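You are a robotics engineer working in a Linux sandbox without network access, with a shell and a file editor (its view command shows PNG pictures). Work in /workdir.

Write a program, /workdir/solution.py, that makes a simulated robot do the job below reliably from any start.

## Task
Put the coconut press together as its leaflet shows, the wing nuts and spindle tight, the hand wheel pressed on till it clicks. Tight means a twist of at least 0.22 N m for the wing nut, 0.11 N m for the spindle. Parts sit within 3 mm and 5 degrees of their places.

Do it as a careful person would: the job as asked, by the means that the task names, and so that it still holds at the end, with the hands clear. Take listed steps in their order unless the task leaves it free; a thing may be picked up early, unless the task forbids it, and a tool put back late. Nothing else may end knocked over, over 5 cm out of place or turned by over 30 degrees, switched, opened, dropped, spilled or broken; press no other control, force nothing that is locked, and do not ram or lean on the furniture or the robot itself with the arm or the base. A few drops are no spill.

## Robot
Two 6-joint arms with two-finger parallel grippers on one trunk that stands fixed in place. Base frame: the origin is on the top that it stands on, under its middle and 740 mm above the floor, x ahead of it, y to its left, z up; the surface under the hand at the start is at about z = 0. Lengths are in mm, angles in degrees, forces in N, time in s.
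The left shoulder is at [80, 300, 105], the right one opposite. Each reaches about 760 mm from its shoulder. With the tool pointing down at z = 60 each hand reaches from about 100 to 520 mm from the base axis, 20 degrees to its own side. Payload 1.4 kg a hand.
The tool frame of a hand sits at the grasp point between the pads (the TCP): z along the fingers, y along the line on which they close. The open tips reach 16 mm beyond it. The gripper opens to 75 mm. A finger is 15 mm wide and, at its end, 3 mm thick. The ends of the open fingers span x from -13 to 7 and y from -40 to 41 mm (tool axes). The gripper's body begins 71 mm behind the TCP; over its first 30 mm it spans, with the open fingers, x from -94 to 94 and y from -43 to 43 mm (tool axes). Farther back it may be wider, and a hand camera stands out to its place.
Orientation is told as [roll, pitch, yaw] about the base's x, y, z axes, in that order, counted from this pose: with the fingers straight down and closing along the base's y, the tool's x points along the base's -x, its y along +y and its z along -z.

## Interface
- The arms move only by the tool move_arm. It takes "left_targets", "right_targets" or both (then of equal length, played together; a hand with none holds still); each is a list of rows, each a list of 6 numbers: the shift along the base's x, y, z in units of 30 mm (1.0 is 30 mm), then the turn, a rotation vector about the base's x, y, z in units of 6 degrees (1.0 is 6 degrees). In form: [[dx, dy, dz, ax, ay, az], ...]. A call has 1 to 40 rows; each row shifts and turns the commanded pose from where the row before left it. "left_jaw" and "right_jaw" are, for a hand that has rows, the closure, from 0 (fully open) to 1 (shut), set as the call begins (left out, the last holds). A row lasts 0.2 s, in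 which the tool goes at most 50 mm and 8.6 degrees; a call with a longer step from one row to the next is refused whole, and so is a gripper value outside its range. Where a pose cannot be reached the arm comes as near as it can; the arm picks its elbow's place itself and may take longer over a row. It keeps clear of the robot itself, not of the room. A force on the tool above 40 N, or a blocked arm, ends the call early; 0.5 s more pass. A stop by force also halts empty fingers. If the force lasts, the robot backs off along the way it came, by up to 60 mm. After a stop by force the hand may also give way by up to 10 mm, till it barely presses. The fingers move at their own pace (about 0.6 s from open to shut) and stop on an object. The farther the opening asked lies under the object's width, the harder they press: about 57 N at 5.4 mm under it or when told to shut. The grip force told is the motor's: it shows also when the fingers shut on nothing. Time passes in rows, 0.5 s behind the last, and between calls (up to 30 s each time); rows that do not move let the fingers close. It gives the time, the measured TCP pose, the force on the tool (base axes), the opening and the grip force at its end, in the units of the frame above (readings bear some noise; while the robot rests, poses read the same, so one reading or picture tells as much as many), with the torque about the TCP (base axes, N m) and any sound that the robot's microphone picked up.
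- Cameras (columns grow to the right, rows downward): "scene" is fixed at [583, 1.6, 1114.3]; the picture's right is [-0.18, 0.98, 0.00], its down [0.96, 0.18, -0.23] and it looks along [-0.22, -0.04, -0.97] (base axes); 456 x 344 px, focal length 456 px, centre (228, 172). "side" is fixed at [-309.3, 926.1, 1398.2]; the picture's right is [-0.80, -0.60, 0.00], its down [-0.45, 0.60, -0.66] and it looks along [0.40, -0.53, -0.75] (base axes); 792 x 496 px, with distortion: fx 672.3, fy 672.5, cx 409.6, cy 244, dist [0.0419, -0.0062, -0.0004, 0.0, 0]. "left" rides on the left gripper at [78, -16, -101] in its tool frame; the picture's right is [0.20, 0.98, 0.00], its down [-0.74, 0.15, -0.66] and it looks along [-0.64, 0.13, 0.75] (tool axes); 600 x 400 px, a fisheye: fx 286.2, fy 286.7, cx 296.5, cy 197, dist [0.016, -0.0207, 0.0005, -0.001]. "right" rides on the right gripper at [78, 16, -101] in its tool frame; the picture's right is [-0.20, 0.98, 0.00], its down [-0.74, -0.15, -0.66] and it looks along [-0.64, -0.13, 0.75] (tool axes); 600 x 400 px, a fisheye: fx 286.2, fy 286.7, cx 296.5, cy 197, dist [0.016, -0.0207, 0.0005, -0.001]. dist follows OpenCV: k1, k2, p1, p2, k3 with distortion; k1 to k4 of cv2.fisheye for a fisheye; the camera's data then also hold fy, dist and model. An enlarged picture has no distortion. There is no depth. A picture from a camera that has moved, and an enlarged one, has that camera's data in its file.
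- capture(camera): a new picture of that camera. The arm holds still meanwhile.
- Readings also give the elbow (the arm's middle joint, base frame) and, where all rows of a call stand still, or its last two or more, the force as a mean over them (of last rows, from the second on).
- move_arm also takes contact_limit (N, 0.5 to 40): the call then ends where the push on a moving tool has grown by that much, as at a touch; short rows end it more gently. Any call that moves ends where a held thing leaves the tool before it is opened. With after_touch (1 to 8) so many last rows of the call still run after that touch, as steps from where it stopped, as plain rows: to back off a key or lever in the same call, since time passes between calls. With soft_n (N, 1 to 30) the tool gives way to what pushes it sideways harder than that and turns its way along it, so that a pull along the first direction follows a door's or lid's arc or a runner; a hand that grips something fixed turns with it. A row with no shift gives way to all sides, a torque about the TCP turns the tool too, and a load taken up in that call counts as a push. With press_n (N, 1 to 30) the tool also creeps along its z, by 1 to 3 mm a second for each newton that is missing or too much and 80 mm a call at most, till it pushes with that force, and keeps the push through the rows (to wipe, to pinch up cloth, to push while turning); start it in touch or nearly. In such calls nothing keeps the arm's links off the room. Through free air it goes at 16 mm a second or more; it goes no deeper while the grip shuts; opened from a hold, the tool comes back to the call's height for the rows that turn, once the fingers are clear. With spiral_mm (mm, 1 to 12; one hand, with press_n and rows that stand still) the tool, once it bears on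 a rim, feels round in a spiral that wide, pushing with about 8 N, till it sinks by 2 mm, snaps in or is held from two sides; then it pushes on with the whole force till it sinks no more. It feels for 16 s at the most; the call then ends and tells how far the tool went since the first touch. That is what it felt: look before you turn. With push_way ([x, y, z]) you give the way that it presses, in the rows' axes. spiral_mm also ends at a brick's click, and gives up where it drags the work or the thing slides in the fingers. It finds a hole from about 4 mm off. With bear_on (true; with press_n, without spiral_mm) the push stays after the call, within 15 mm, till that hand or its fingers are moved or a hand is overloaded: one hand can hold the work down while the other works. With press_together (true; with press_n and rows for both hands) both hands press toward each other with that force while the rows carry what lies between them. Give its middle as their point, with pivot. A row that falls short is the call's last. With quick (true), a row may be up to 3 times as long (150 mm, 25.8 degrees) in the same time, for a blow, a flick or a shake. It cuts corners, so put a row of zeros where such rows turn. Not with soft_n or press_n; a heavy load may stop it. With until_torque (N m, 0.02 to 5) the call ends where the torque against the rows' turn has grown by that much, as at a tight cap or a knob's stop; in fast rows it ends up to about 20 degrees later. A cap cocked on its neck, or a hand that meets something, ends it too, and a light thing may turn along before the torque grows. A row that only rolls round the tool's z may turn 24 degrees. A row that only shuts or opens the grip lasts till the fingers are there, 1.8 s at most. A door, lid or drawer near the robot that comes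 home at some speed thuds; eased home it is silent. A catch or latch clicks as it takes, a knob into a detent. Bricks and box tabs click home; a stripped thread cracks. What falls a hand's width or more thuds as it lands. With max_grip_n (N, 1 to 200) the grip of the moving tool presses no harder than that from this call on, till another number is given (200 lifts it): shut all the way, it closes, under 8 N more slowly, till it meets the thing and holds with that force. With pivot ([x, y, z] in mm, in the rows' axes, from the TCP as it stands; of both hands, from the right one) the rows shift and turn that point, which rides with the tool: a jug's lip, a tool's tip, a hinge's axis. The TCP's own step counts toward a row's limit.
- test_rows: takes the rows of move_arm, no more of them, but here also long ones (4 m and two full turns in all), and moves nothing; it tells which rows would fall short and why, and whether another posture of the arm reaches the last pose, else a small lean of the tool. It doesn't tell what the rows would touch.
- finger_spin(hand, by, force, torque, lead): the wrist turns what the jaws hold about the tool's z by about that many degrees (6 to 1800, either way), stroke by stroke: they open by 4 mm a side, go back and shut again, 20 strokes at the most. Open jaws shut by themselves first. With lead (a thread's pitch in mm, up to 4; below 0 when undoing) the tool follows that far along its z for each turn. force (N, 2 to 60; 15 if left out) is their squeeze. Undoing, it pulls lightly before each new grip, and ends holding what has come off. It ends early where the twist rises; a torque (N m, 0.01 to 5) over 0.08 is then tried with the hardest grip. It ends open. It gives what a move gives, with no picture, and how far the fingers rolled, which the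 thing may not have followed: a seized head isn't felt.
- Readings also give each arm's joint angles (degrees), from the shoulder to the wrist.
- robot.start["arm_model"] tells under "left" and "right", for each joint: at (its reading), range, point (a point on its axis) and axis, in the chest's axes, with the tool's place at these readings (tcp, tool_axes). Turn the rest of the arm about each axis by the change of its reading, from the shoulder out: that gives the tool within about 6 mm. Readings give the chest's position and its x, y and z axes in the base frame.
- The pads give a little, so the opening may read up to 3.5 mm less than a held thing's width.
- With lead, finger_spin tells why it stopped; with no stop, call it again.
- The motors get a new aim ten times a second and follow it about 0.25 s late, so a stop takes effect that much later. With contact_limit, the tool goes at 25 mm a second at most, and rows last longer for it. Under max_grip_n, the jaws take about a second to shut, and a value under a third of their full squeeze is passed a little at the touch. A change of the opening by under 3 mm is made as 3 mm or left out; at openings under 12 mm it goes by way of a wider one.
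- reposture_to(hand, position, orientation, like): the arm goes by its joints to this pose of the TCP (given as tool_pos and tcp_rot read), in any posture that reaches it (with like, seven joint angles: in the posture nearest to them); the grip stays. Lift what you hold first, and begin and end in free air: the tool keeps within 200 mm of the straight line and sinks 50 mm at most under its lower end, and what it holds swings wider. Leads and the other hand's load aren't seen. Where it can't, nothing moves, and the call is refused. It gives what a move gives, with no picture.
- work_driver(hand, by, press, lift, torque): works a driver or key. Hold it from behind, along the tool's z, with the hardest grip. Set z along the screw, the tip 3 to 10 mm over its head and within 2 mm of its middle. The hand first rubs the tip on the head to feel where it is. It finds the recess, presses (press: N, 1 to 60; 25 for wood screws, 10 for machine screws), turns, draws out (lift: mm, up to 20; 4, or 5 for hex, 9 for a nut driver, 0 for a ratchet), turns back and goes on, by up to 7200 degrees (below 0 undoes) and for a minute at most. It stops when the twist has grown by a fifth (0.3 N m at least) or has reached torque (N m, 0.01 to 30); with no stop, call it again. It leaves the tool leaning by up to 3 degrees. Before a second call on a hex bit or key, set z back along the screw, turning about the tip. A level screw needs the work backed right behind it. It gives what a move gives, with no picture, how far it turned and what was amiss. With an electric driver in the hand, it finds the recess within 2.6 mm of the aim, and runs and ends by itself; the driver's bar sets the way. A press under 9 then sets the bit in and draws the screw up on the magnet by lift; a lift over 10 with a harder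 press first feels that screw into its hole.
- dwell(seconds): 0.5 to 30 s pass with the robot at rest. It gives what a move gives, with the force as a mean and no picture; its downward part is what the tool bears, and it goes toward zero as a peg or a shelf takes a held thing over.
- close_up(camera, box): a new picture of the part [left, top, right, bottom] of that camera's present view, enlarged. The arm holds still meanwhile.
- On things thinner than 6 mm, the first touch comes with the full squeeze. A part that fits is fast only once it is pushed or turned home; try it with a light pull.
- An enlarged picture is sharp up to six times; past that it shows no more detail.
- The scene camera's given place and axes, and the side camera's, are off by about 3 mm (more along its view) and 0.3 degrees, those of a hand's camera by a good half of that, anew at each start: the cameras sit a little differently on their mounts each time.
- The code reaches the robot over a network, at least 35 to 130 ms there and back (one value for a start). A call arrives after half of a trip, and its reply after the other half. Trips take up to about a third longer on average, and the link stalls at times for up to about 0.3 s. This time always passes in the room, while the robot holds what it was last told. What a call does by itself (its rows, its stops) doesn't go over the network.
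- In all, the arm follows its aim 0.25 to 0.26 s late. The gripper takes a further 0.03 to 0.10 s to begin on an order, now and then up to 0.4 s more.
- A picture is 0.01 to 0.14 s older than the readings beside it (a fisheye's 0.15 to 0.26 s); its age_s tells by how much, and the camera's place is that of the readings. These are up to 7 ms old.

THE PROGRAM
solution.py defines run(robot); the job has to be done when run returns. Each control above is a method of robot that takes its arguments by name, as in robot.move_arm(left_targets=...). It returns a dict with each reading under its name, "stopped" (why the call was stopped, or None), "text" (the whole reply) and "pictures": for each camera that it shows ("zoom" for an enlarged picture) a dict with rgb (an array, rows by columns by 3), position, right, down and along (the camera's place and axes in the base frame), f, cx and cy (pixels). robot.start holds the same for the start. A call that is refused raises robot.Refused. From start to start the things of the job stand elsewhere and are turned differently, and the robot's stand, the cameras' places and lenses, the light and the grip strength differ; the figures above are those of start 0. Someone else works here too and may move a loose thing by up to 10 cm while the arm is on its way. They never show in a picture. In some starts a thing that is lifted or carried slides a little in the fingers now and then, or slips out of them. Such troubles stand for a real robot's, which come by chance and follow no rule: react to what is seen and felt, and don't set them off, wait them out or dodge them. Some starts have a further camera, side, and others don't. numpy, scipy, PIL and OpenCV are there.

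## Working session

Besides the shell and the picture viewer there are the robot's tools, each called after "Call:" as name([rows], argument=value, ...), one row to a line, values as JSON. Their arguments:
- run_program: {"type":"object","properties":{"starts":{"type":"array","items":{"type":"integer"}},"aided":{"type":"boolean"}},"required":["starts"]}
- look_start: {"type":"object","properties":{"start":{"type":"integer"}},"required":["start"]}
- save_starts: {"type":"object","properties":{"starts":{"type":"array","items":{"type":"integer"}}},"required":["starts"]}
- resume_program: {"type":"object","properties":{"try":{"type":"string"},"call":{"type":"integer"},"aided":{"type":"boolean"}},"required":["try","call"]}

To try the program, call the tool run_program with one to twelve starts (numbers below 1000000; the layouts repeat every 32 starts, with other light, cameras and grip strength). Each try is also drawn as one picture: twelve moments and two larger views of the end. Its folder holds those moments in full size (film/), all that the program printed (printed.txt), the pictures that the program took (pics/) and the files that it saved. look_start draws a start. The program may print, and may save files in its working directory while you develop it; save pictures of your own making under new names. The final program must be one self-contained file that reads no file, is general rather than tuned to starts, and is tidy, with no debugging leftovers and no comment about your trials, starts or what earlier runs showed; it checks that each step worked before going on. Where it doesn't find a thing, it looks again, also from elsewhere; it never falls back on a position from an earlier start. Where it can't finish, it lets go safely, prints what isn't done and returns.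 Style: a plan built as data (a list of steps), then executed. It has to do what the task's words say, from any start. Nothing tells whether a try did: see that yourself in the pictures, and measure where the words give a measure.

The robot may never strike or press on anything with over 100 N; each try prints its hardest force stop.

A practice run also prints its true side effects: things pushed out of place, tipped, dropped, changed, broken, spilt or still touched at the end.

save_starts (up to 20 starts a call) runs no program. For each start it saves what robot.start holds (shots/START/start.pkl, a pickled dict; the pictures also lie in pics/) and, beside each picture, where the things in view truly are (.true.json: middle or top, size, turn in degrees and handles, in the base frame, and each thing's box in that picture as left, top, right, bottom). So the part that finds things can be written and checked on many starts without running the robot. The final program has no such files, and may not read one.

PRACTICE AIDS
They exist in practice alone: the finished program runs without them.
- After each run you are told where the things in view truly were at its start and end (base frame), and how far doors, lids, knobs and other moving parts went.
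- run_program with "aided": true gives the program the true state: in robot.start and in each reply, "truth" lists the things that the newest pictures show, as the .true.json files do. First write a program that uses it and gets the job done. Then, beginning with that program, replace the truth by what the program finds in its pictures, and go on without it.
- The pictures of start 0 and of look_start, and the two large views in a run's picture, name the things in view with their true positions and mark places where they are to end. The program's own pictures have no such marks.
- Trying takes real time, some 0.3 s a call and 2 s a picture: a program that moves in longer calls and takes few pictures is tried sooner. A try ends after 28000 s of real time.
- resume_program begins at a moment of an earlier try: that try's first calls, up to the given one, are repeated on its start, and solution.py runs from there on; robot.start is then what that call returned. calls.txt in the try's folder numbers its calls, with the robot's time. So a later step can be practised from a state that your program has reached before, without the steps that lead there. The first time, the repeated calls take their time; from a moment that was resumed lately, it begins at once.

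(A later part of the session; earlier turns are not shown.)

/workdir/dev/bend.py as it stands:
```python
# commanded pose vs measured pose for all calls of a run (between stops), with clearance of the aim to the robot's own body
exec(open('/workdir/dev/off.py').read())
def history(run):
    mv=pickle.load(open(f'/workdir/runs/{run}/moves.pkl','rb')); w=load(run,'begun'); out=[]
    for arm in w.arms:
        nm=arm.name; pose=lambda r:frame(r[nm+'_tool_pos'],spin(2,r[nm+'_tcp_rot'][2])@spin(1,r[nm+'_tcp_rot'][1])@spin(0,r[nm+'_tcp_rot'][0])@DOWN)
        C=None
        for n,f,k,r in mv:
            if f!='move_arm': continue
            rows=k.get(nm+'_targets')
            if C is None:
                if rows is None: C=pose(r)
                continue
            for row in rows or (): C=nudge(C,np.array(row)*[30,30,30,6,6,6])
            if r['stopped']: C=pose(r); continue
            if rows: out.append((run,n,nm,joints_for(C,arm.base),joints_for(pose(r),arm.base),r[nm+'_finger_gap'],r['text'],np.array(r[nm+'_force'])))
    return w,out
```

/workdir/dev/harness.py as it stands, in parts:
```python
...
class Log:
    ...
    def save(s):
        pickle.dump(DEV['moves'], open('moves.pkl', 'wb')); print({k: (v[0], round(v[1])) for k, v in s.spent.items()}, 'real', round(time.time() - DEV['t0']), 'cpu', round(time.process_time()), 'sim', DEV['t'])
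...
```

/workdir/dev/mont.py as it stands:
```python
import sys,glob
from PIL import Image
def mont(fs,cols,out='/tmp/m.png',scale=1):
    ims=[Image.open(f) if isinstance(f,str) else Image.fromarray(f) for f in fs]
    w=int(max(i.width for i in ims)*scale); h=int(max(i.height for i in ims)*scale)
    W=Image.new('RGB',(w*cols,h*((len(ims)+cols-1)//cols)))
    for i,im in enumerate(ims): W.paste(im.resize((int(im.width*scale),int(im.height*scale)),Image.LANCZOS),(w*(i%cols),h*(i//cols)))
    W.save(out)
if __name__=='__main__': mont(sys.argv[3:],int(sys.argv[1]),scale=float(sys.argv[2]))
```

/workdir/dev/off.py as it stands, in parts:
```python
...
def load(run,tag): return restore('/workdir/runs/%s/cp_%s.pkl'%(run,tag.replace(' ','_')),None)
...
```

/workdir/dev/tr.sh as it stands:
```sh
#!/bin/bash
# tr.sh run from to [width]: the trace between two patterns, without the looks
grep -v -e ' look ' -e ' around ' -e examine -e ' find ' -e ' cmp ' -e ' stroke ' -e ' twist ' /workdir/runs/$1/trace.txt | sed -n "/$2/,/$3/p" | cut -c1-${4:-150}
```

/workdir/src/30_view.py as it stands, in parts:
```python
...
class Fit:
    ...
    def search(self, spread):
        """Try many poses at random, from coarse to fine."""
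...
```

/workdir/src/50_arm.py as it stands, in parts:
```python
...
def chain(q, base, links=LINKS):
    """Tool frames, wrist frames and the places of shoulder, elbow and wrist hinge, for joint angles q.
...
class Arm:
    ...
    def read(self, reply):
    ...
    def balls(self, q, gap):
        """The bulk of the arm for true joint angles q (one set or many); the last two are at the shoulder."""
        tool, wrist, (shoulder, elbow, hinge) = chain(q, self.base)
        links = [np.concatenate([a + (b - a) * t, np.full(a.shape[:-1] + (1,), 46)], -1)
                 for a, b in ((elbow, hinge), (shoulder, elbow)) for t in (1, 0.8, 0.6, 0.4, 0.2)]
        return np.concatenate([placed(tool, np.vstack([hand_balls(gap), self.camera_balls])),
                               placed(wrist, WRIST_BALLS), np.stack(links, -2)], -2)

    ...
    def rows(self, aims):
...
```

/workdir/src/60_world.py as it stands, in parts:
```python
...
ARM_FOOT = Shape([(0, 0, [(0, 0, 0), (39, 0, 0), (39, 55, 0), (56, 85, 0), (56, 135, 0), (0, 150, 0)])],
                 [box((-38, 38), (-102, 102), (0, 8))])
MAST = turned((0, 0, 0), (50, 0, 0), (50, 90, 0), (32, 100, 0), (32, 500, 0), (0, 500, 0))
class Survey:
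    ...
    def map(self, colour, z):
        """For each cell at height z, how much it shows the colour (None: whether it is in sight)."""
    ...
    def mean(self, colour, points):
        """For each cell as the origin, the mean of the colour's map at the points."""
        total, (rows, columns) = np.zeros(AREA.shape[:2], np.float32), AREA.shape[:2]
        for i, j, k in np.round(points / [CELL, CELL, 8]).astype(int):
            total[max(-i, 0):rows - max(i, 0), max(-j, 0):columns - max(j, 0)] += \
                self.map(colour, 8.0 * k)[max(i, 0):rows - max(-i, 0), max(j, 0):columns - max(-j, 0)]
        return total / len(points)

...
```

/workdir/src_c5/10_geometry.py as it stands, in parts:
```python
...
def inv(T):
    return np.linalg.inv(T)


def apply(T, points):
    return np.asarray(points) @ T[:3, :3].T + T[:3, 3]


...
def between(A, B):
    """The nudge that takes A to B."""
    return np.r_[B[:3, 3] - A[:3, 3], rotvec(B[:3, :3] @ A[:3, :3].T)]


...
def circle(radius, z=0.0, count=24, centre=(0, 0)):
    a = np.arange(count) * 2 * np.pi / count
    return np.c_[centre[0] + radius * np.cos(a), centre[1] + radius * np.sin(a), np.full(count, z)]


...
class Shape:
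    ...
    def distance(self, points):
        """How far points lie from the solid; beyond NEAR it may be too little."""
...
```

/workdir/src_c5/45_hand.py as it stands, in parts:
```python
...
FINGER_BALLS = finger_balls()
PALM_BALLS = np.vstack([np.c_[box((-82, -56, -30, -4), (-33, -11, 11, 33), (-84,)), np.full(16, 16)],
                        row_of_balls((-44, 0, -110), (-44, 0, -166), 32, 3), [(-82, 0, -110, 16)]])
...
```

```bash
cd /workdir && python3 - <<'E'
exec(open('/workdir/dev/bend.py').read())
w,h=history('030_start46')
for _,n,nm,a,q,gap,text,F in h:
    if nm=='right' and 990<n<1066:
        arm=w.arms[1]; d=between(chain(q,arm.base)[0],chain(a,arm.base)[0])
        print(n,q.round(0),'aim-q',(a-q).round(1),d.round(0),[l for l in text.split('\n') if not l.startswith(('left','right','chest','time','head'))] or '')
mv=pickle.load(open('/workdir/runs/030_start46/moves.pkl','rb'))
print([(n,len(k.get('right_targets') or ())) for n,f,k,r in mv if 999<n<1030], {k for n,f,k_,r in mv for k in r if not k.startswith(('left','right'))})
print([r['text'][:200] for n,f,k,r in mv if f=='test_rows'][-3:])
E
sed -n '1p;1002,1006p' runs/030_start46/calls.txt | cut -c1-200
```

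```text
1001 [  9.  -5. 136.  77.  17. -34.] aim-q [ 0.3  0.5  1.1 -1.5 -1.   0.7] [-2.  3. -7.  1. -0. -1.] 
1005 [  9.  -4. 138.  74.  17. -35.] aim-q [ 0.6  1.5  2.4 -3.8 -1.2 -1. ] [ -3.   3. -16.   1.   1.   1.] 
1007 [  9.  -4. 138.  74.  17. -34.] aim-q [ 0.6  1.6  2.3 -3.5 -1.2 -1. ] [ -3.   3. -15.   1.   1.   1.] 
1008 [  9.  -4. 138.  74.  17. -34.] aim-q [ 0.5  1.8  2.3 -3.6 -1.1 -1.1] [ -3.   3. -15.   1.   1.   1.] 
1009 [  9.  -4. 138.  74.  17. -34.] aim-q [ 0.5  2.   2.4 -3.8 -1.1 -1.1] [ -3.   3. -16.   1.   1.   1.] 
1010 [  9.  -1. 140.  69.  17. -34.] aim-q [ 0.5  2.2  2.8 -4.5 -1.2 -1.1] [ -5.   3. -18.   1.   1.   1.] 
1012 [  9.  -1. 140.  69.  17. -34.] aim-q [ 0.3  1.9  2.6 -4.3 -1.2 -1.2] [ -4.   2. -16.   1.   1.   1.] 
1013 [  9.  -1. 140.  69.  17. -34.] aim-q [ 0.3  1.7  2.9 -4.5 -1.1 -1.3] [ -5.   2. -17.   1.   1.   1.] 
1014 [  9.  -1. 140.  69.  17. -34.] aim-q [-0.4  1.7  2.7 -4.6 -1.1 -1.5] [ -4.   1. -17.   2.   0.   0.] 
1015 [  8.  -1. 141.  69.  17. -34.] aim-q [-0.2  1.6  2.7 -4.5 -1.  -1.7] [ -3.   1. -17.   2.   0.   1.] 
1016 [  9.  -1. 141.  69.  17. -34.] aim-q [-0.3  1.3  1.4 -2.2 -0.7 -1.2] [-3.  0. -9.  1.  1.  0.] 
1017 [  8.  -4. 137.  76.  17. -34.] aim-q [-0.2 -0.1  1.1 -1.5 -0.7 -1.2] [-1.  1. -6.  1.  0.  0.] 
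1018 [-20. -19. 129.  80.   3. -12.] aim-q [-5.8 -3.9  4.3 -0.7  2.1  7. ] [-21.  -2.  -8.  -3.   0. -12.] 
1021 [-19.   8. 123.  83.   3. -16.] aim-q [-4.3 -0.6  2.2 -1.6  3.   7.8] [-12.  -7.  -5.  -7.   2.  -9.] 
1025 [-20.  10. 126.  78.   3. -18.] aim-q [-4.1 -0.4  3.8 -4.5  3.   9.1] [-13.  -5. -14.  -8.   1. -10.] 
1027 [-20.  10. 126.  78.   3. -19.] aim-q [-4.2 -1.7  3.2 -4.2  2.5  9.1] [ -9.  -5. -11.  -8.  -0. -10.] 
1028 [-20.  10. 126.  78.   3. -19.] aim-q [-4.4 -1.9  3.4 -4.4  2.4  9. ] [ -9.  -6. -11.  -8.  -1. -11.] 
1029 [-20.  10. 126.  78.   3. -19.] aim-q [-4.3 -1.9  3.5 -4.4  2.6  8.9] [-10.  -6. -11.  -8.  -1. -10.] 
1030 [-20.  13. 128.  73.   4. -17.] aim-q [-4.4 -0.6  3.9 -4.8  3.2  8.9] [-13.  -6. -14.  -8.   1. -10.] 
1032 [-20.  13. 128.  73.   4. -18.] aim-q [-4.3 -2.3  3.7 -4.6  2.7  8.7] [-10.  -6. -10.  -8.  -1. -10.] 
1033 [-20.  13. 128.  73.   4. -19.] aim-q [-4.3 -2.5  3.8 -4.3  2.7  8.7] [-11.  -6.  -9.  -8.  -1. -10.] 
1034 [-21.  13. 129.  73.   4. -19.] aim-q [-4.2 -2.3  3.6 -4.5  2.8  8.9] [-10.  -6. -10.  -8.  -1. -10.] 
1035 [-21.  12. 129.  73.   4. -19.] aim-q [-4.3 -2.3  3.7 -4.5  2.7  8.7] [-10.  -6. -10.  -8.  -1. -10.] 
1036 [-18.  12. 129.  73.   4. -26.] aim-q [-3.5 -1.2  2.8 -3.8  2.2  6.9] [-8. -5. -9. -6. -1. -8.] 
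1037 [-16.  10. 126.  78.   4. -32.] aim-q [-3.5 -2.2  1.8 -1.6  2.2  7.1] [-9. -6. -0. -6. -1. -8.] 
1038 [  4. -43. 134. -23.   4. -17.] aim-q [-4.1 -4.   4.5 -2.9 -5.1 14.1] [-14.   3.  -6.  11.  -3.   6.] 
1044 [-11. -19. 130.  79.  11.   6.] aim-q [-3.5 -2.9  5.5  0.  -0.3  3.2] [-26.   3. -13.   0.   2.  -7.] 
1047 [  2. -42. 135. -27.   2. -13.] aim-q [-2.4 -5.6  3.9  1.  -3.4  8.2] [-20.   3.  -9.   6.  -1.   4.] 
1057 [-37. -26. 138.  70.   2.  28.] aim-q [-7.5 -3.   5.1  0.5  1.4  1.9] [-26.   3. -14.   1.   3.  -9.] 
1061 [-37. -25. 142.  65.   1.  28.] aim-q [-8.1 -3.9  5.2 -1.7 -0.9  1.3] [-17.   0. -14.   0.  -1.  -9.] 
1063 [-37. -25. 142.  65.   1.  28.] aim-q [-7.6 -3.5  4.9  0.3 -0.7  1.6] [-21.   5. -12.   2.   1.  -9.] 
1064 [-36. -25. 142.  65.   1.  28.] aim-q [-8.  -3.7  5.   0.3 -0.6  1.5] [-22.   5. -12.   1.   1. -10.] 
1065 [-36. -25. 142.  66.   1.  28.] aim-q [-8.  -3.8  5.1  0.3 -0.7  1.3] [-22.   5. -12.   2.   1.  -9.] 
[(1000, 0), (1001, 35), (1004, 4), (1005, 5), (1007, 4), (1008, 4), (1009, 4), (1010, 7), (1012, 4), (1013, 4), (1014, 4), (1015, 4), (1016, 3), (1017, 5), (1018, 17), (1021, 11), (1024, 4), (1025, 6), (1027, 7), (1028, 8), (1029, 8)] {'stopped in row 6 (left hand)', 'chest position', 'chest axes', 'stopped', 'stopped in row 9 (right hand)', 'every row is in reach', 'time', 'stopped in row 21 (left hand)', 'text', 'head pan, tilt', 'truth'}
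['every row is in reach', 'every row is in reach', 'every row is in reach']
1 0.1 s capture
1002 1536.1 s capture
1003 1536.2 s close_up
1004 1536.4 s test_rows
1005 1537.4 s move_arm
1006 1537.5 s close_up
```

```bash
cd /workdir && cat dev/t_rows.py; cat src/45_hand.py; ls runs/027*/ | head -20; python3 - <<'E'
import pickle,glob,re,collections
for f in glob.glob('/workdir/runs/027*/moves.pkl')[:1]:
    mv=pickle.load(open(f,'rb')); t=[r['text'] for n,f,k,r in mv if f=='test_rows' and 'short' in r['text']]
    print(len(t)); print(t[0][:420]); print(t[5][:420])
E
```

```text
def run(robot):
    W=World(robot); rng=np.random.default_rng(int(abs(robot.start['right_tool_pos'][0])*10)); out=[]; t0=time.time()
    while time.time()-t0<150:
        arm=W.arms[rng.integers(2)]; s=1 if arm.name=='right' else -1
        r=rng.uniform(70,260); a=s*rng.uniform(-80,110); z=rng.uniform(8,70) if rng.random()<.75 else rng.uniform(70,260)
        R=rot(Z*rng.uniform(0,360))@rot(-Y*rng.uniform(-25,70))@DOWN
        T=frame([arm.base[0]+r*np.cos(np.radians(a)),arm.base[1]+r*np.sin(np.radians(a)),z],R); q=joints_for(T,arm.base)
        if np.isnan(q).any() or min((q-LOW).min(),(HIGH-q).min())<1: continue
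        up=joints_for(shifted(T,60*Z),arm.base)
        if np.isnan(up).any(): continue
        mid=np.array([up[0],10,80,70,up[4]/2,up[5]])
        P=chain(np.vstack([np.linspace(arm.q,mid,4),np.linspace(mid,q,4)[1:]]),arm.base)[0]
        rows=[(between(a,b)/[30,30,30,6,6,6]).tolist() for a,b in zip(P,P[1:])]
        try: rep=robot.test_rows(**{arm.name+'_targets':rows})
        except robot.Refused as e: rep={'text':'REFUSED '+str(e)}
        out.append((arm.name,q,{k:v for k,v in rep.items() if k!='pictures'}))
    pickle.dump(out,open('rows.pkl','wb')); print(len(out))
# ---------------------------------------------------------------- the robot's bulk, as balls (x, y, z, radius)

FINGER = np.array([(14.5, -8, 6.5, 3), (4, -14, 7, 4), (-2, -19, 7, 5), (-22, -32, 8, 8.5), (-40, -48, 9, 15),
                   (-50, -94, 9, 20), (-63, -96, 9, 24)])          # z, x from, x to, thickness


def finger_balls():
    """The finger on the +y side of shut jaws."""
    balls = []
    for z in (14.5, 11.5, 8, 4, 0, -5, -11, -18, -26, -35, -46, -60):
        low, high, thick = (np.interp(-z, -FINGER[:, 0], FINGER[:, k]) for k in (1, 2, 3))
        r = thick / 2
        count = int(np.ceil((high - low - thick) / max(thick, 4))) + 1
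        balls += [(x, r, z, r) for x in np.linspace(low + r, high - r, count)]
    return np.array(balls)


def row_of_balls(a, b, radius, count):
    return np.c_[np.linspace(a, b, count), np.full(count, radius)]


FINGER_BALLS = finger_balls()
PALM_BALLS = np.vstack([np.c_[box((-82, -56, -30, -4), (-33, -11, 11, 33), (-84,)), np.full(16, 16)],
                        row_of_balls((-44, 0, -110), (-44, 0, -166), 32, 3), [(-82, 0, -110, 16)]])
WRIST_BALLS = np.array([(-40, 0, -5, 38), (-72, 0, 0, 38), (-45, 0, -45, 34), (0, 0, -74, 42)])


def placed(T, balls):
    """Balls carried by a frame, or by each of several."""
    centres = balls[:, :3] @ np.swapaxes(T[..., :3, :3], -1, -2) + T[..., None, :3, 3]
    return np.concatenate([centres, np.broadcast_to(balls[:, 3:], centres.shape[:-1] + (1,))], -1)


def hand_balls(gap):
    finger = FINGER_BALLS + [0, gap / 2, 0, 0]
    return np.vstack([finger, finger * [1, -1, 1, 1], PALM_BALLS])


def make_fingers():
    """The edges of the open fingers that the hand's camera sees."""
    outer = ((8.2, 39.0, 12), (6.4, 42.5, -2), (9.3, 46.1, -24), (9.2, 54.5, -44))
    inner = ((-7, 37.5, 12), (-18.6, 37.5, -2), (-31.6, 37.5, -22), (-44, 37.5, -40))
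    lines = [[(x, side * y, z) for x, y, z in line] for side in (-1, 1) for line in (outer, inner)]
    return Shape([], [box((-94, 6), (-43, 43), (-100, -71))], lines)
runs/027_start0/:
calls.txt
film
film.png
pics
printed.txt
rows.pkl
solution.py

runs/027_start12/:
calls.txt
film
film.png
pics
printed.txt
rows.pkl
solution.py

runs/027_start3/:
calls.txt
```

```bash
cd /workdir && python3 - <<'E'
exec(open('/workdir/dev/off.py').read())
import re
D=[e for f in glob.glob('/workdir/runs/027*/rows.pkl') for e in pickle.load(open(f,'rb'))]
t=[r['text'] for n,q,r in D if 'short' in r['text']]
print(len(D),len(t)); print(t[0][:400]); print(t[7][:400])
nums=np.array([[float(a),float(b)] for x in t for a,b in re.findall(r'(\d+) mm and (\d+) deg',x)]); print(len(nums)); 
if len(nums): print(sorted(map(tuple,nums[(nums[:,0]<12)&(nums[:,1]<6)].astype(int).tolist()))[::6])
E
python3 dev/mont.py 3 0.75 $(ls runs/030_start54/pics/{490,492,495}_*.png 2>/dev/null) 
```

```text
3438 1398
right hand would fall short: row 6 (row 6: the arm would meet the robot's body; short by 51.0 mm and 4.0 degrees; no clear posture reaches the last pose from here)
left hand would fall short: row 6 (row 6: the arm would meet the robot's body; short by 43.0 mm and 2.0 degrees; no clear posture reaches the last pose from here)
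0
```

View /tmp/m.png

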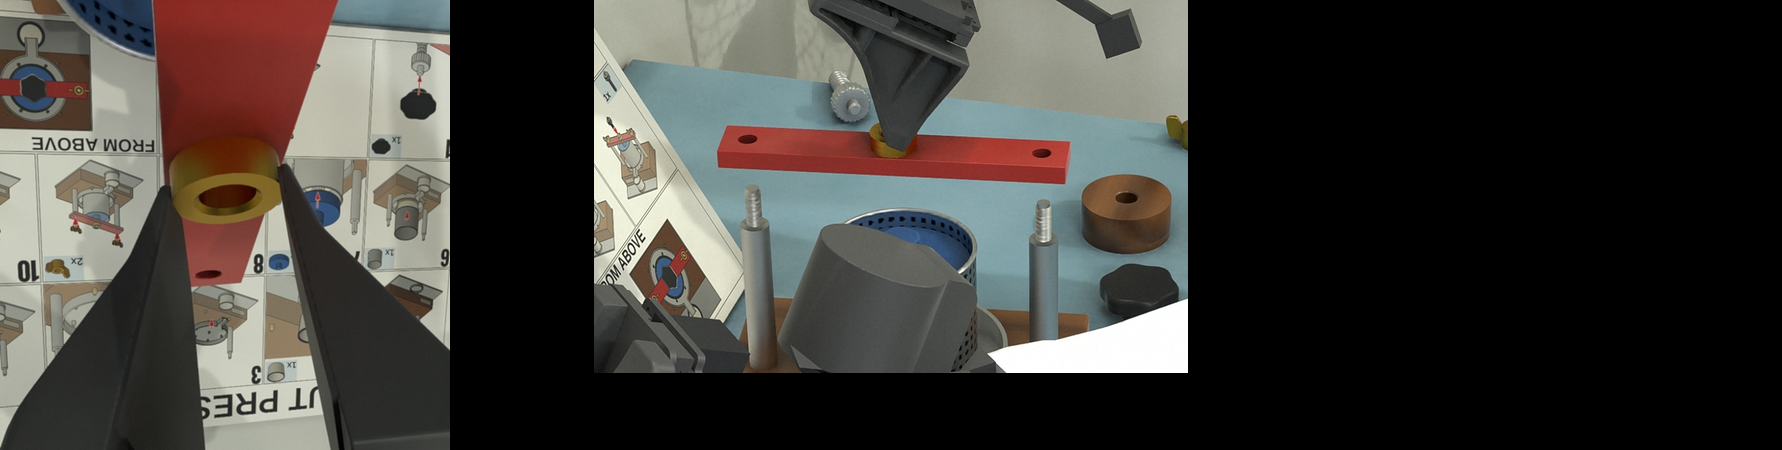

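```bash
cd /workdir && python3 - <<'E'
exec(open('/workdir/dev/off.py').read())
import re
D=[e for f in glob.glob('/workdir/runs/027*/rows.pkl') for e in pickle.load(open(f,'rb'))]
w=load('030_start46','begun'); rows=[]; why=collections.Counter()
for n,q,r in D:
    t=r['text']; m=re.search(r'\(row (\d+): ([^;]*); short by ([\d.]+) mm and ([\d.]+) deg',t)
    if m: why[m[1],m[2]]+=1
    if 'short' in t and not (m and m[1]=='6'): continue
    rows.append((n=='right',*q,float(m[3]) if m else 0,float(m[4]) if m else 0, 0 if not m else 1 if 'body' in m[2] else 2))
print(why); A=np.array(rows); np.save('/tmp/A.npy',A)
s=A[A[:,9]>0]; print(sorted(set(map(tuple,s[(s[:,7]<12)][:,7:9].astype(int).tolist()))))
out=[]
for a in A:
    arm=w.arms[int(a[0])]; b=arm.balls(a[1:7],75)[:-10]
    cl=[(shape.distance(apply(inv(pose),b[:,:3]))-b[:,3]) for shape,pose in (w.world.fixtures[int(a[0])],w.world.fixtures[2])]
    out.append((cl[0].min(),cl[0].argmin(),cl[1].min(),cl[1].argmin()))
out=np.array(out); nf=len(FINGER_BALLS)*2; npalm=len(PALM_BALLS)
grp=lambda i:np.digitize(i,[nf,nf+npalm,nf+npalm+8])
for which,name in ((0,'foot'),(2,'mast')):
  for g,gn in enumerate(('finger','palm','camera','wrist')):
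    m=(grp(out[:,which+1])==g)&(out[:,which]<out[:,2-which]-10)
    print(name,gn,' '.join('%d:%d/%d'%(lo,((A[:,9]>0)&m&(out[:,which]>=lo)&(out[:,which]<lo+6)).sum(),(m&(out[:,which]>=lo)&(out[:,which]<lo+6)).sum()) for lo in range(-6,48,6)))
E
```

```text
Counter({('6', "the arm would meet the robot's body"): 997, ('3', "the arm would meet the robot's body"): 268, ('4', "the arm would meet the robot's body"): 76, ('5', "the arm would meet the robot's body"): 47, ('2', "the arm would meet the robot's body"): 10})
[(3, 0), (4, 0), (5, 0), (5, 1), (6, 0), (6, 1), (7, 0), (7, 1), (8, 1), (9, 0), (9, 1), (10, 1), (11, 0), (11, 1), (11, 2)]
foot finger -6:89/91 0:55/60 6:45/63 12:26/79 18:17/72 24:7/76 30:0/47 36:1/52 42:1/65
foot palm -6:8/10 0:2/5 6:3/7 12:2/10 18:2/8 24:0/5 30:2/49 36:0/21 42:0/9
foot camera -6:41/54 0:20/37 6:21/49 12:6/57 18:7/56 24:2/57 30:0/42 36:0/36 42:0/135
foot wrist -6:0/0 0:0/0 6:0/2 12:0/2 18:0/4 24:0/7 30:0/2 36:0/2 42:0/1
mast finger -6:1/13 0:0/7 6:1/12 12:0/8 18:0/9 24:0/9 30:0/4 36:0/2 42:0/0
mast palm -6:0/0 0:0/0 6:0/2 12:0/0 18:0/0 24:0/1 30:0/0 36:0/0 42:0/0
mast camera -6:0/2 0:0/1 6:0/4 12:0/5 18:0/0 24:0/3 30:0/1 36:0/0 42:0/1
mast wrist -6:0/0 0:1/5 6:0/0 12:0/0 18:0/6 24:0/5 30:0/5 36:0/9 42:0/0
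```

```bash
cd /workdir && python3 - <<'E'
exec(open('/workdir/dev/bend.py').read())
for run,lo,hi in (('030_start46',1001,1022),('030_start54',489,502),('030_start53',611,622)):
    mv=pickle.load(open(f'/workdir/runs/{run}/moves.pkl','rb'))
    w,h=history(run); H={n:(a,q) for _,n,nm,a,q,*_ in h if nm=='right'}
    for n,f,k,r in mv:
        if lo<=n<=hi and n in H:
            a,q=H[n]; b=w.arms[1].base
            print(n,len(k['right_targets']),r['right_tool_pos'],between(chain(q,b)[0],chain(a,b)[0])[:3].round(0),'F',r['right_force'],r['right_ft_torque'],r['right_finger_gap'])
E
grep -e 'look right first' runs/030_start54/trace.txt | sed -n 1,40p | awk '$1>486 && $1<503' | cut -c1-120;  grep -e 'look right second' runs/030_start53/trace.txt | awk '$1>608 && $1<624' | cut -c1-120
```

```text
1001 35 [154.0, -359.3, 72.0] [-2.  3. -7.] F [-0.1, -3.0, 3.7] [-0.07, 0.16, 0.15] 70.8
1005 5 [152.9, -359.6, 61.1] [ -3.   3. -16.] F [-0.2, -1.7, 3.5] [-0.14, 0.13, 0.09] 70.8
1007 4 [153.6, -359.2, 60.2] [ -3.   3. -15.] F [-1.0, -1.1, 3.6] [-0.07, 0.1, 0.09] 70.8
1008 4 [153.5, -359.1, 60.1] [ -3.   3. -15.] F [-0.2, -1.9, 2.0] [-0.11, 0.11, 0.08] 70.8
1009 4 [153.5, -359.1, 60.1] [ -3.   3. -16.] F [0.0, -1.8, 2.1] [-0.06, 0.13, 0.13] 70.8
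1010 7 [154.6, -359.1, 41.9] [ -5.   3. -18.] F [0.7, -1.2, 3.7] [-0.08, 0.15, 0.14] 70.8
1012 4 [153.2, -358.8, 40.4] [ -4.   2. -16.] F [1.6, -2.7, 2.9] [-0.09, 0.16, 0.11] 70.8
1013 4 [153.1, -358.5, 40.2] [ -5.   2. -17.] F [0.0, -1.3, 3.1] [-0.06, 0.15, 0.12] 70.8
1014 4 [151.8, -359.1, 40.1] [ -4.   1. -17.] F [-0.1, 0.5, 2.8] [-0.1, 0.11, 0.12] 70.8
1015 4 [150.7, -359.6, 39.3] [ -3.   1. -17.] F [1.5, 1.9, 1.5] [-0.13, 0.11, 0.07] 70.8
1016 3 [150.8, -359.6, 39.5] [-3.  0. -9.] F [-0.1, -0.4, -1.6] [-0.03, -0.09, 0.1] 70.8
1017 5 [152.4, -359.5, 65.9] [-1.  1. -6.] F [-0.2, 0.5, -4.5] [-0.03, -0.12, 0.02] 70.8
1018 17 [149.3, -350.8, 98.3] [-21.  -2.  -8.] F [4.9, 0.1, 1.8] [0.12, -0.15, 0.05] 74.8
1021 11 [158.2, -356.8, 76.4] [-12.  -7.  -5.] F [-5.1, 3.4, -0.4] [0.06, -0.18, -0.05] 70.8
492 6 [27.9, -144.5, 52.9] [ 2. -1. -7.] F [3.1, -1.0, 3.6] [-0.06, 0.08, 0.11] 38.5
494 6 [27.6, -139.6, 31.1] [  2.  -7. -11.] F [0.5, -0.5, 5.7] [-0.24, -0.04, 0.0] 38.5
496 3 [27.6, -139.6, 31.0] [  2. -18. -13.] F [1.7, -0.6, 6.2] [-0.23, 0.0, 0.04] 38.5
497 3 [26.6, -139.2, 30.0] [  3. -18. -13.] F [2.3, -2.0, 5.1] [-0.27, 0.04, 0.12] 38.5
498 4 [27.1, -138.7, 29.8] [  2. -19. -13.] F [2.6, -2.3, 3.5] [-0.22, 0.08, 0.12] 38.5
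499 4 [27.9, -137.9, 29.9] [  4. -20. -13.] F [0.1, 0.9, 4.8] [-0.19, 0.11, 0.04] 38.5
500 3 [28.6, -133.4, 30.7] [  2. -12.  -8.] F [0.7, -1.2, 3.0] [-0.09, 0.06, 0.11] 38.5
501 6 [29.9, -120.3, 63.3] [  2. -12.   3.] F [1.3, 1.4, -4.7] [0.16, 0.07, 0.07] 38.5
502 29 [17.1, -130.8, 133.2] [  4. -12.  -2.] F [-1.7, -3.7, -4.3] [0.13, 0.1, 0.08] 74.5
613 4 [511.3, -574.8, 46.6] [ -1.  -1. -17.] F [1.2, -0.4, 3.1] [-0.01, 0.18, 0.0] 39.1
615 5 [511.3, -576.6, 21.3] [ -5.  -4. -17.] F [0.7, 0.3, 3.6] [0.12, 0.14, 0.12] 39.1
617 2 [508.1, -575.2, 17.8] [-12.  -1. -17.] F [0.5, -0.6, 1.7] [0.01, -0.09, 0.1] 39.1
618 4 [509.8, -574.3, 18.9] [ -1.  -0. -12.] F [-2.1, 0.0, 3.4] [0.1, 0.07, 0.07] 39.1
619 3 [511.1, -572.9, 18.5] [  1.  -0. -11.] F [-3.0, 0.2, 2.3] [0.12, 0.12, 0.11] 39.1
620 4 [513.3, -573.3, 22.6] [-1. -1. -7.] F [-8.7, 4.4, -1.3] [-0.13, -0.01, 0.03] 39.1
490 486 look right first nut 0.99 250 [-0.08 0.25 -0.33 0.02 -0.19 0.05] 3.12 ov0532
493 488 look right first nut 1.00 241 [-0.24 -0.45 -0.02 -0.03 0.03 -0.06] 2.62 ov0533
495 490 look right first nut 1.00 227 [0.85 -0.18 -0.38 -0.14 0.12 0.06] 6.73 ov0534
611 780 look right second nut 0.97 242 [0.19 0.45 -0.01 -0.03 0.10 0.02] 3.94 ov0617
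614 782 look right second nut 0.97 223 [0.34 -0.17 -0.01 0.11 -0.08 -0.02] 1.27 ov0618
616 784 look right second nut 0.97 198 [-0.33 0.29 -0.28 0.02 0.04 0.05] 1.72 ov0619
```

```bash
cd /workdir && python3 - <<'E'
exec(open('/workdir/dev/off.py').read())
A=np.load('/tmp/A.npy'); w=load('030_start46','begun'); ok=A[A[:,9]==0]
B=[]
for a in ok:
    arm=w.arms[int(a[0])]; b=arm.balls(a[1:7],75)[:-14].copy(); b[:,:2]-=arm.base[:2]
    if not a[0]: b[:,1]*=-1
    B.append(b[np.linalg.norm(b[:,:2],axis=1)<170])
B=np.vstack(B); print(len(B))
ims=[]
for z in (5,15,30,50,70,90,110,130,150,180):
    im=np.full((260,260,3),255,np.uint8)
    for x,y,zz,r in B[np.abs(B[:,2]-z)<B[:,3]]:
        cv2.circle(im,(int((130-y)*16),int((130-x)*16)),int(np.sqrt(r*r-(zz-z)**2)*16),(200,150,100),-1,8,4)
    g=np.stack(np.meshgrid(130-np.arange(260),130-np.arange(260),indexing='ij'),-1).reshape(-1,2)
    d=ARM_FOOT.distance(np.c_[g,np.full(len(g),z)].astype(float)).reshape(260,260); im[np.abs(d-0.7)<.7]=(0,0,255); im[np.abs(d-20)<.5]=(0,160,0)
    cv2.putText(im,str(z),(3,14),0,.5,(0,0,0),1); ims.append(im)
cv2.imwrite('/tmp/m.png',np.vstack([np.hstack(ims[:5]),np.hstack(ims[5:])]))
E
```

```text
82109
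```

View /tmp/m.png

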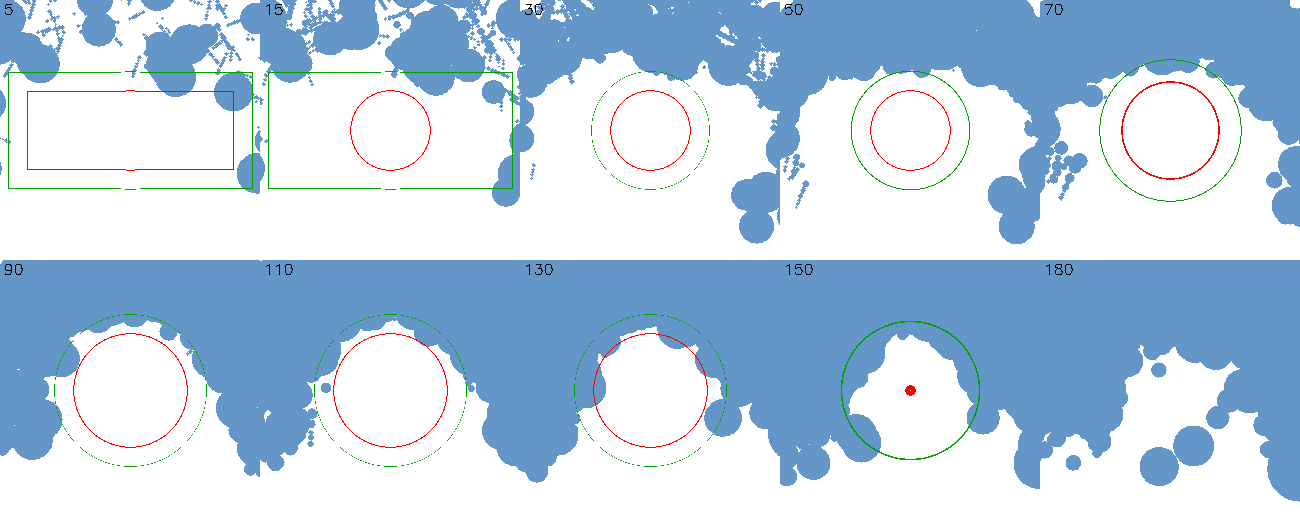

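```bash
cd /workdir && python3 - <<'E'
exec(open('/workdir/dev/off.py').read())
from scipy.optimize import minimize
A=np.load('/tmp/A.npy'); w=load('030_start46','begun'); B=[];M=[]
for a in A:
    arm=w.arms[int(a[0])]; b=arm.balls(a[1:7],75)[:-10].copy(); M.append((MAST.distance(b[:,:3])-b[:,3]).min()); b[:,:2]-=arm.base[:2]; B.append(b)
B=np.array(B,np.float32); M=np.array(M); y=A[:,9]>0
nf=len(FINGER_BALLS)*2; npalm=len(PALM_BALLS); G=np.digitize(np.arange(B.shape[1]),[nf,nf+npalm,nf+npalm+8])
R=np.hypot(B[...,0],B[...,1])
def dist(p):
    d=np.stack([np.abs(B[...,0])-p[0],np.abs(B[...,1])-p[1],B[...,2]-p[2]],-1); box_=np.linalg.norm(np.maximum(d,0),axis=-1)+np.minimum(d.max(-1),0)
    e=np.stack([R-p[3],B[...,2]-p[4]],-1); cyl=np.linalg.norm(np.maximum(e,0),axis=-1)+np.minimum(e.max(-1),0)
    return (np.minimum(box_,cyl)-B[...,3]-np.r_[0,p[6:9]][G]).min(1)-p[5]
def loss(p): d=dist(p)*np.where(y,1,-1); return np.log1p(np.minimum(np.exp(d.clip(-50,50)/2),50)).mean()
r=minimize(loss,[38,102,60,45,130,15,0,0,0],method='Powell',options=dict(maxfev=500,xtol=.05,ftol=1e-3)); print(r.x,r.fun); d=dist(r.x)
print(' '.join('%d:%d/%d'%(lo,(y&(d>=lo)&(d<lo+4)).sum(),((d>=lo)&(d<lo+4)).sum()) for lo in range(-16,36,4)))
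bad=np.flatnonzero(y&(d>10)); print(len(bad)); 
for k in bad[:14]: print(A[k,:9].round(0),d[k].round(0),M[k].round(0))
print('mast',' '.join('%d:%d/%d'%(lo,(y&(d>10)&(M>=lo)&(M<lo+10)).sum(),((d>10)&(M>=lo)&(M<lo+10)).sum()) for lo in range(-60,36,10)))
E
```

```text
[ 19.77  87.42  40.88  40.87 132.17  23.03 -14.36  -7.17 -50.16] 0.10672498118326568
-16:84/88 -12:65/75 -8:68/77 -4:53/81 0:33/73 4:9/81 8:3/88 12:3/86 16:0/80 20:0/66 24:0/72 28:0/66 32:0/90
26
[  1.  17. -18. 139.  71.   2.  -8.  36.   4.] 12.0 193.0
[  1.  85.  -5. 130.  46.  -0.  -1.  43.   2.] 51.0 -9.0
[  1.  86.  -7. 128.  64.  19. 104.  86.   9.] 64.0 -17.0
[  1.  88.  -2. 120.  62. -25. -91.  34.   4.] 103.0 -16.0
[  1.  88.   9. 114.  67.   6. -32.  53.   8.] 83.0 -14.0
[  1.  78.   4. 130.  51. -42. -98.  88.  12.] 79.0 -14.0
[  1.  89. -30. 135.  68.  -2. -12.   9.   0.] 14.0 31.0
[  1.  79.   2. 131.  47.  35.  90.  66.   6.] 80.0 -20.0
[  0. -85.   1. 123.  47.  -2. -16.  61.   4.] 85.0 -10.0
[  1.  78.  -2. 121.  64.  -9.  68.  33.   4.] 82.0 -4.0
[  1.  84.  -3. 121.  53.  -3. -24.   9.   1.] 75.0 -12.0
[  1.  90.  11. 102.  81.   5. -18.  34.   8.] 98.0 -16.0
[  0. -82.  -8. 134.  63.  26. 110.  94.  10.] 40.0 6.0
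[  1.  75.  -8. 136.  53.   8. 105.  31.   2.] 44.0 -20.0
mast -60:0/0 -50:0/0 -40:0/0 -30:1/2 -20:13/22 -10:5/23 0:1/24 10:0/27 20:0/37 30:2/38
```

```bash
cd /workdir && dev/tr.sh 030_start47 'CHECKPOINT wheel' 'TROUBLE' 130 | grep -v hold | tail -9; echo;  dev/tr.sh 030_start50 'CHECKPOINT wheel' 'TROUBLE' 130 | grep -v hold| grep -e gate -e choose -e 'settle [1-9]' -e TROUBLE -e relative | tail -16; dev/tr.sh 030_start50 'CHECKPOINT spindle' 'TROUBLE' 130 | tail -4; grep -h ' gate 11 ' runs/030_*/trace.txt | cut -c1-80
```

```text
991 1554 gripped wheel 52.00 56.00
999 1561 relative wheel [2.88 2.01 33.94] 1.05 sd [0.26 0.28 0.22 0.17 0.22 4.87]
1004 1565 relative wheel [1.32 -0.91 12.84] 0.67 sd [0.22 0.18 0.20 0.15 0.23 4.35]
1006 1567 settle 2 [-0.30 -0.05 -0.54 -1.06 -0.46 0.04]
1010 1567 relative wheel [0.04 -0.11 15.36] 1.34 sd [0.19 0.15 0.18 0.14 0.23 3.96]
1010 1567 settle 0 [-0.15 0.07 -0.36 -1.09 -0.47 1.14]
1012 1570 gate 11 7.60 [5.50 5.20 7.00] [0.21 -1.19]
1017 1572 relative wheel [0.59 -0.66 7.30] 1.04 sd [0.20 0.15 0.18 0.14 0.23 3.70]
1017 1572 TROUBLE wheel the wheel does not go down press_on:2259 < carry_out:2050 < take_to_seat:2067 < attempt:2312 < do:2326

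1049 1778 relative wheel [-0.91 1.25 11.36] 2.18 sd [0.28 0.52 0.24 0.24 0.17 3.98]
1053 1783 settle 4 [0.24 0.45 -2.27 1.32 0.29 0.57]
1057 1783 relative wheel [0.35 -0.76 17.87] 1.37 sd [0.25 0.45 0.22 0.23 0.16 3.81]
1059 1786 settle 2 [0.54 0.33 -2.46 1.03 0.03 2.07]
1061 1790 gate 11 10.99 [3.30 9.00 7.30] [-3.18 1.84]
1066 1791 relative wheel [-0.26 1.63 18.09] 0.81 sd [0.28 0.49 0.23 0.24 0.17 3.63]
1070 1797 settle 4 [0.09 0.19 -1.12 -0.27 -0.15 0.75]
1074 1797 relative wheel [-0.06 -0.25 16.11] 0.38 sd [0.24 0.45 0.21 0.24 0.17 3.49]
1076 1800 gate 11 10.59 [3.30 7.50 7.10] [-0.54 0.89]
1081 1802 relative wheel [0.77 2.42 21.53] 1.12 sd [0.30 0.46 0.22 0.24 0.16 3.37]
1083 1805 settle 2 [0.38 -0.31 -0.31 -0.20 -0.34 1.57]
1087 1805 relative wheel [-0.27 -0.13 15.08] 0.54 sd [0.24 0.44 0.21 0.23 0.16 3.27]
1089 1808 gate 11 10.22 [3.60 8.10 8.30] [-0.22 0.05]
1094 1810 relative wheel [0.16 -0.37 16.01] 0.10 sd [0.24 0.46 0.22 0.23 0.17 3.17]
1096 1813 gate 11 9.21 [2.20 8.30 8.00] [-0.08 -0.68]
1096 1813 TROUBLE wheel the wheel does not go in lower:2013 < press_on:2255 < carry_out:2050 < take_to_seat:2067 < attempt:2312 < 
827 1389 choose spindle crossbar left 3.07 27.60 50.00 [350.98 98.72 156.27]
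834 1400 settle 0 [0.22 0.95 -0.20 2.65 -0.04 2.14]
840 1410 settle 4 [0.09 1.16 3.53 4.17 -0.85 2.21]
840 1410 TROUBLE spindle the fingers do not get round the spindle pick:1932 < carry_out:2049 < take_to_seat:2067 < attempt:2312 < 
1000 1571 gate 11 0.78 [1.50 7.00 6.50] [-0.04 0.60]
907 1427 gate 11 3.59 [3.60 3.50 4.90] [0.65 0.38]
1012 1570 gate 11 7.60 [5.50 5.20 7.00] [0.21 -1.19]
1058 1618 gate 11 3.85 [5.10 6.00 6.40] [-0.53 -0.60]
1034 1768 gate 11 10.03 [4.40 7.80 8.30] [0.18 0.06]
1061 1790 gate 11 10.99 [3.30 9.00 7.30] [-3.18 1.84]
1076 1800 gate 11 10.59 [3.30 7.50 7.10] [-0.54 0.89]
1089 1808 gate 11 10.22 [3.60 8.10 8.30] [-0.22 0.05]
1096 1813 gate 11 9.21 [2.20 8.30 8.00] [-0.08 -0.68]
1140 1875 gate 11 4.34 [4.40 -3.40 5.80] [0.17 0.21]
903 1452 gate 11 4.06 [7.20 -3.00 5.50] [0.11 0.71]
1012 1581 gate 11 2.05 [5.60 2.60 6.90] [-0.56 -0.17]
```

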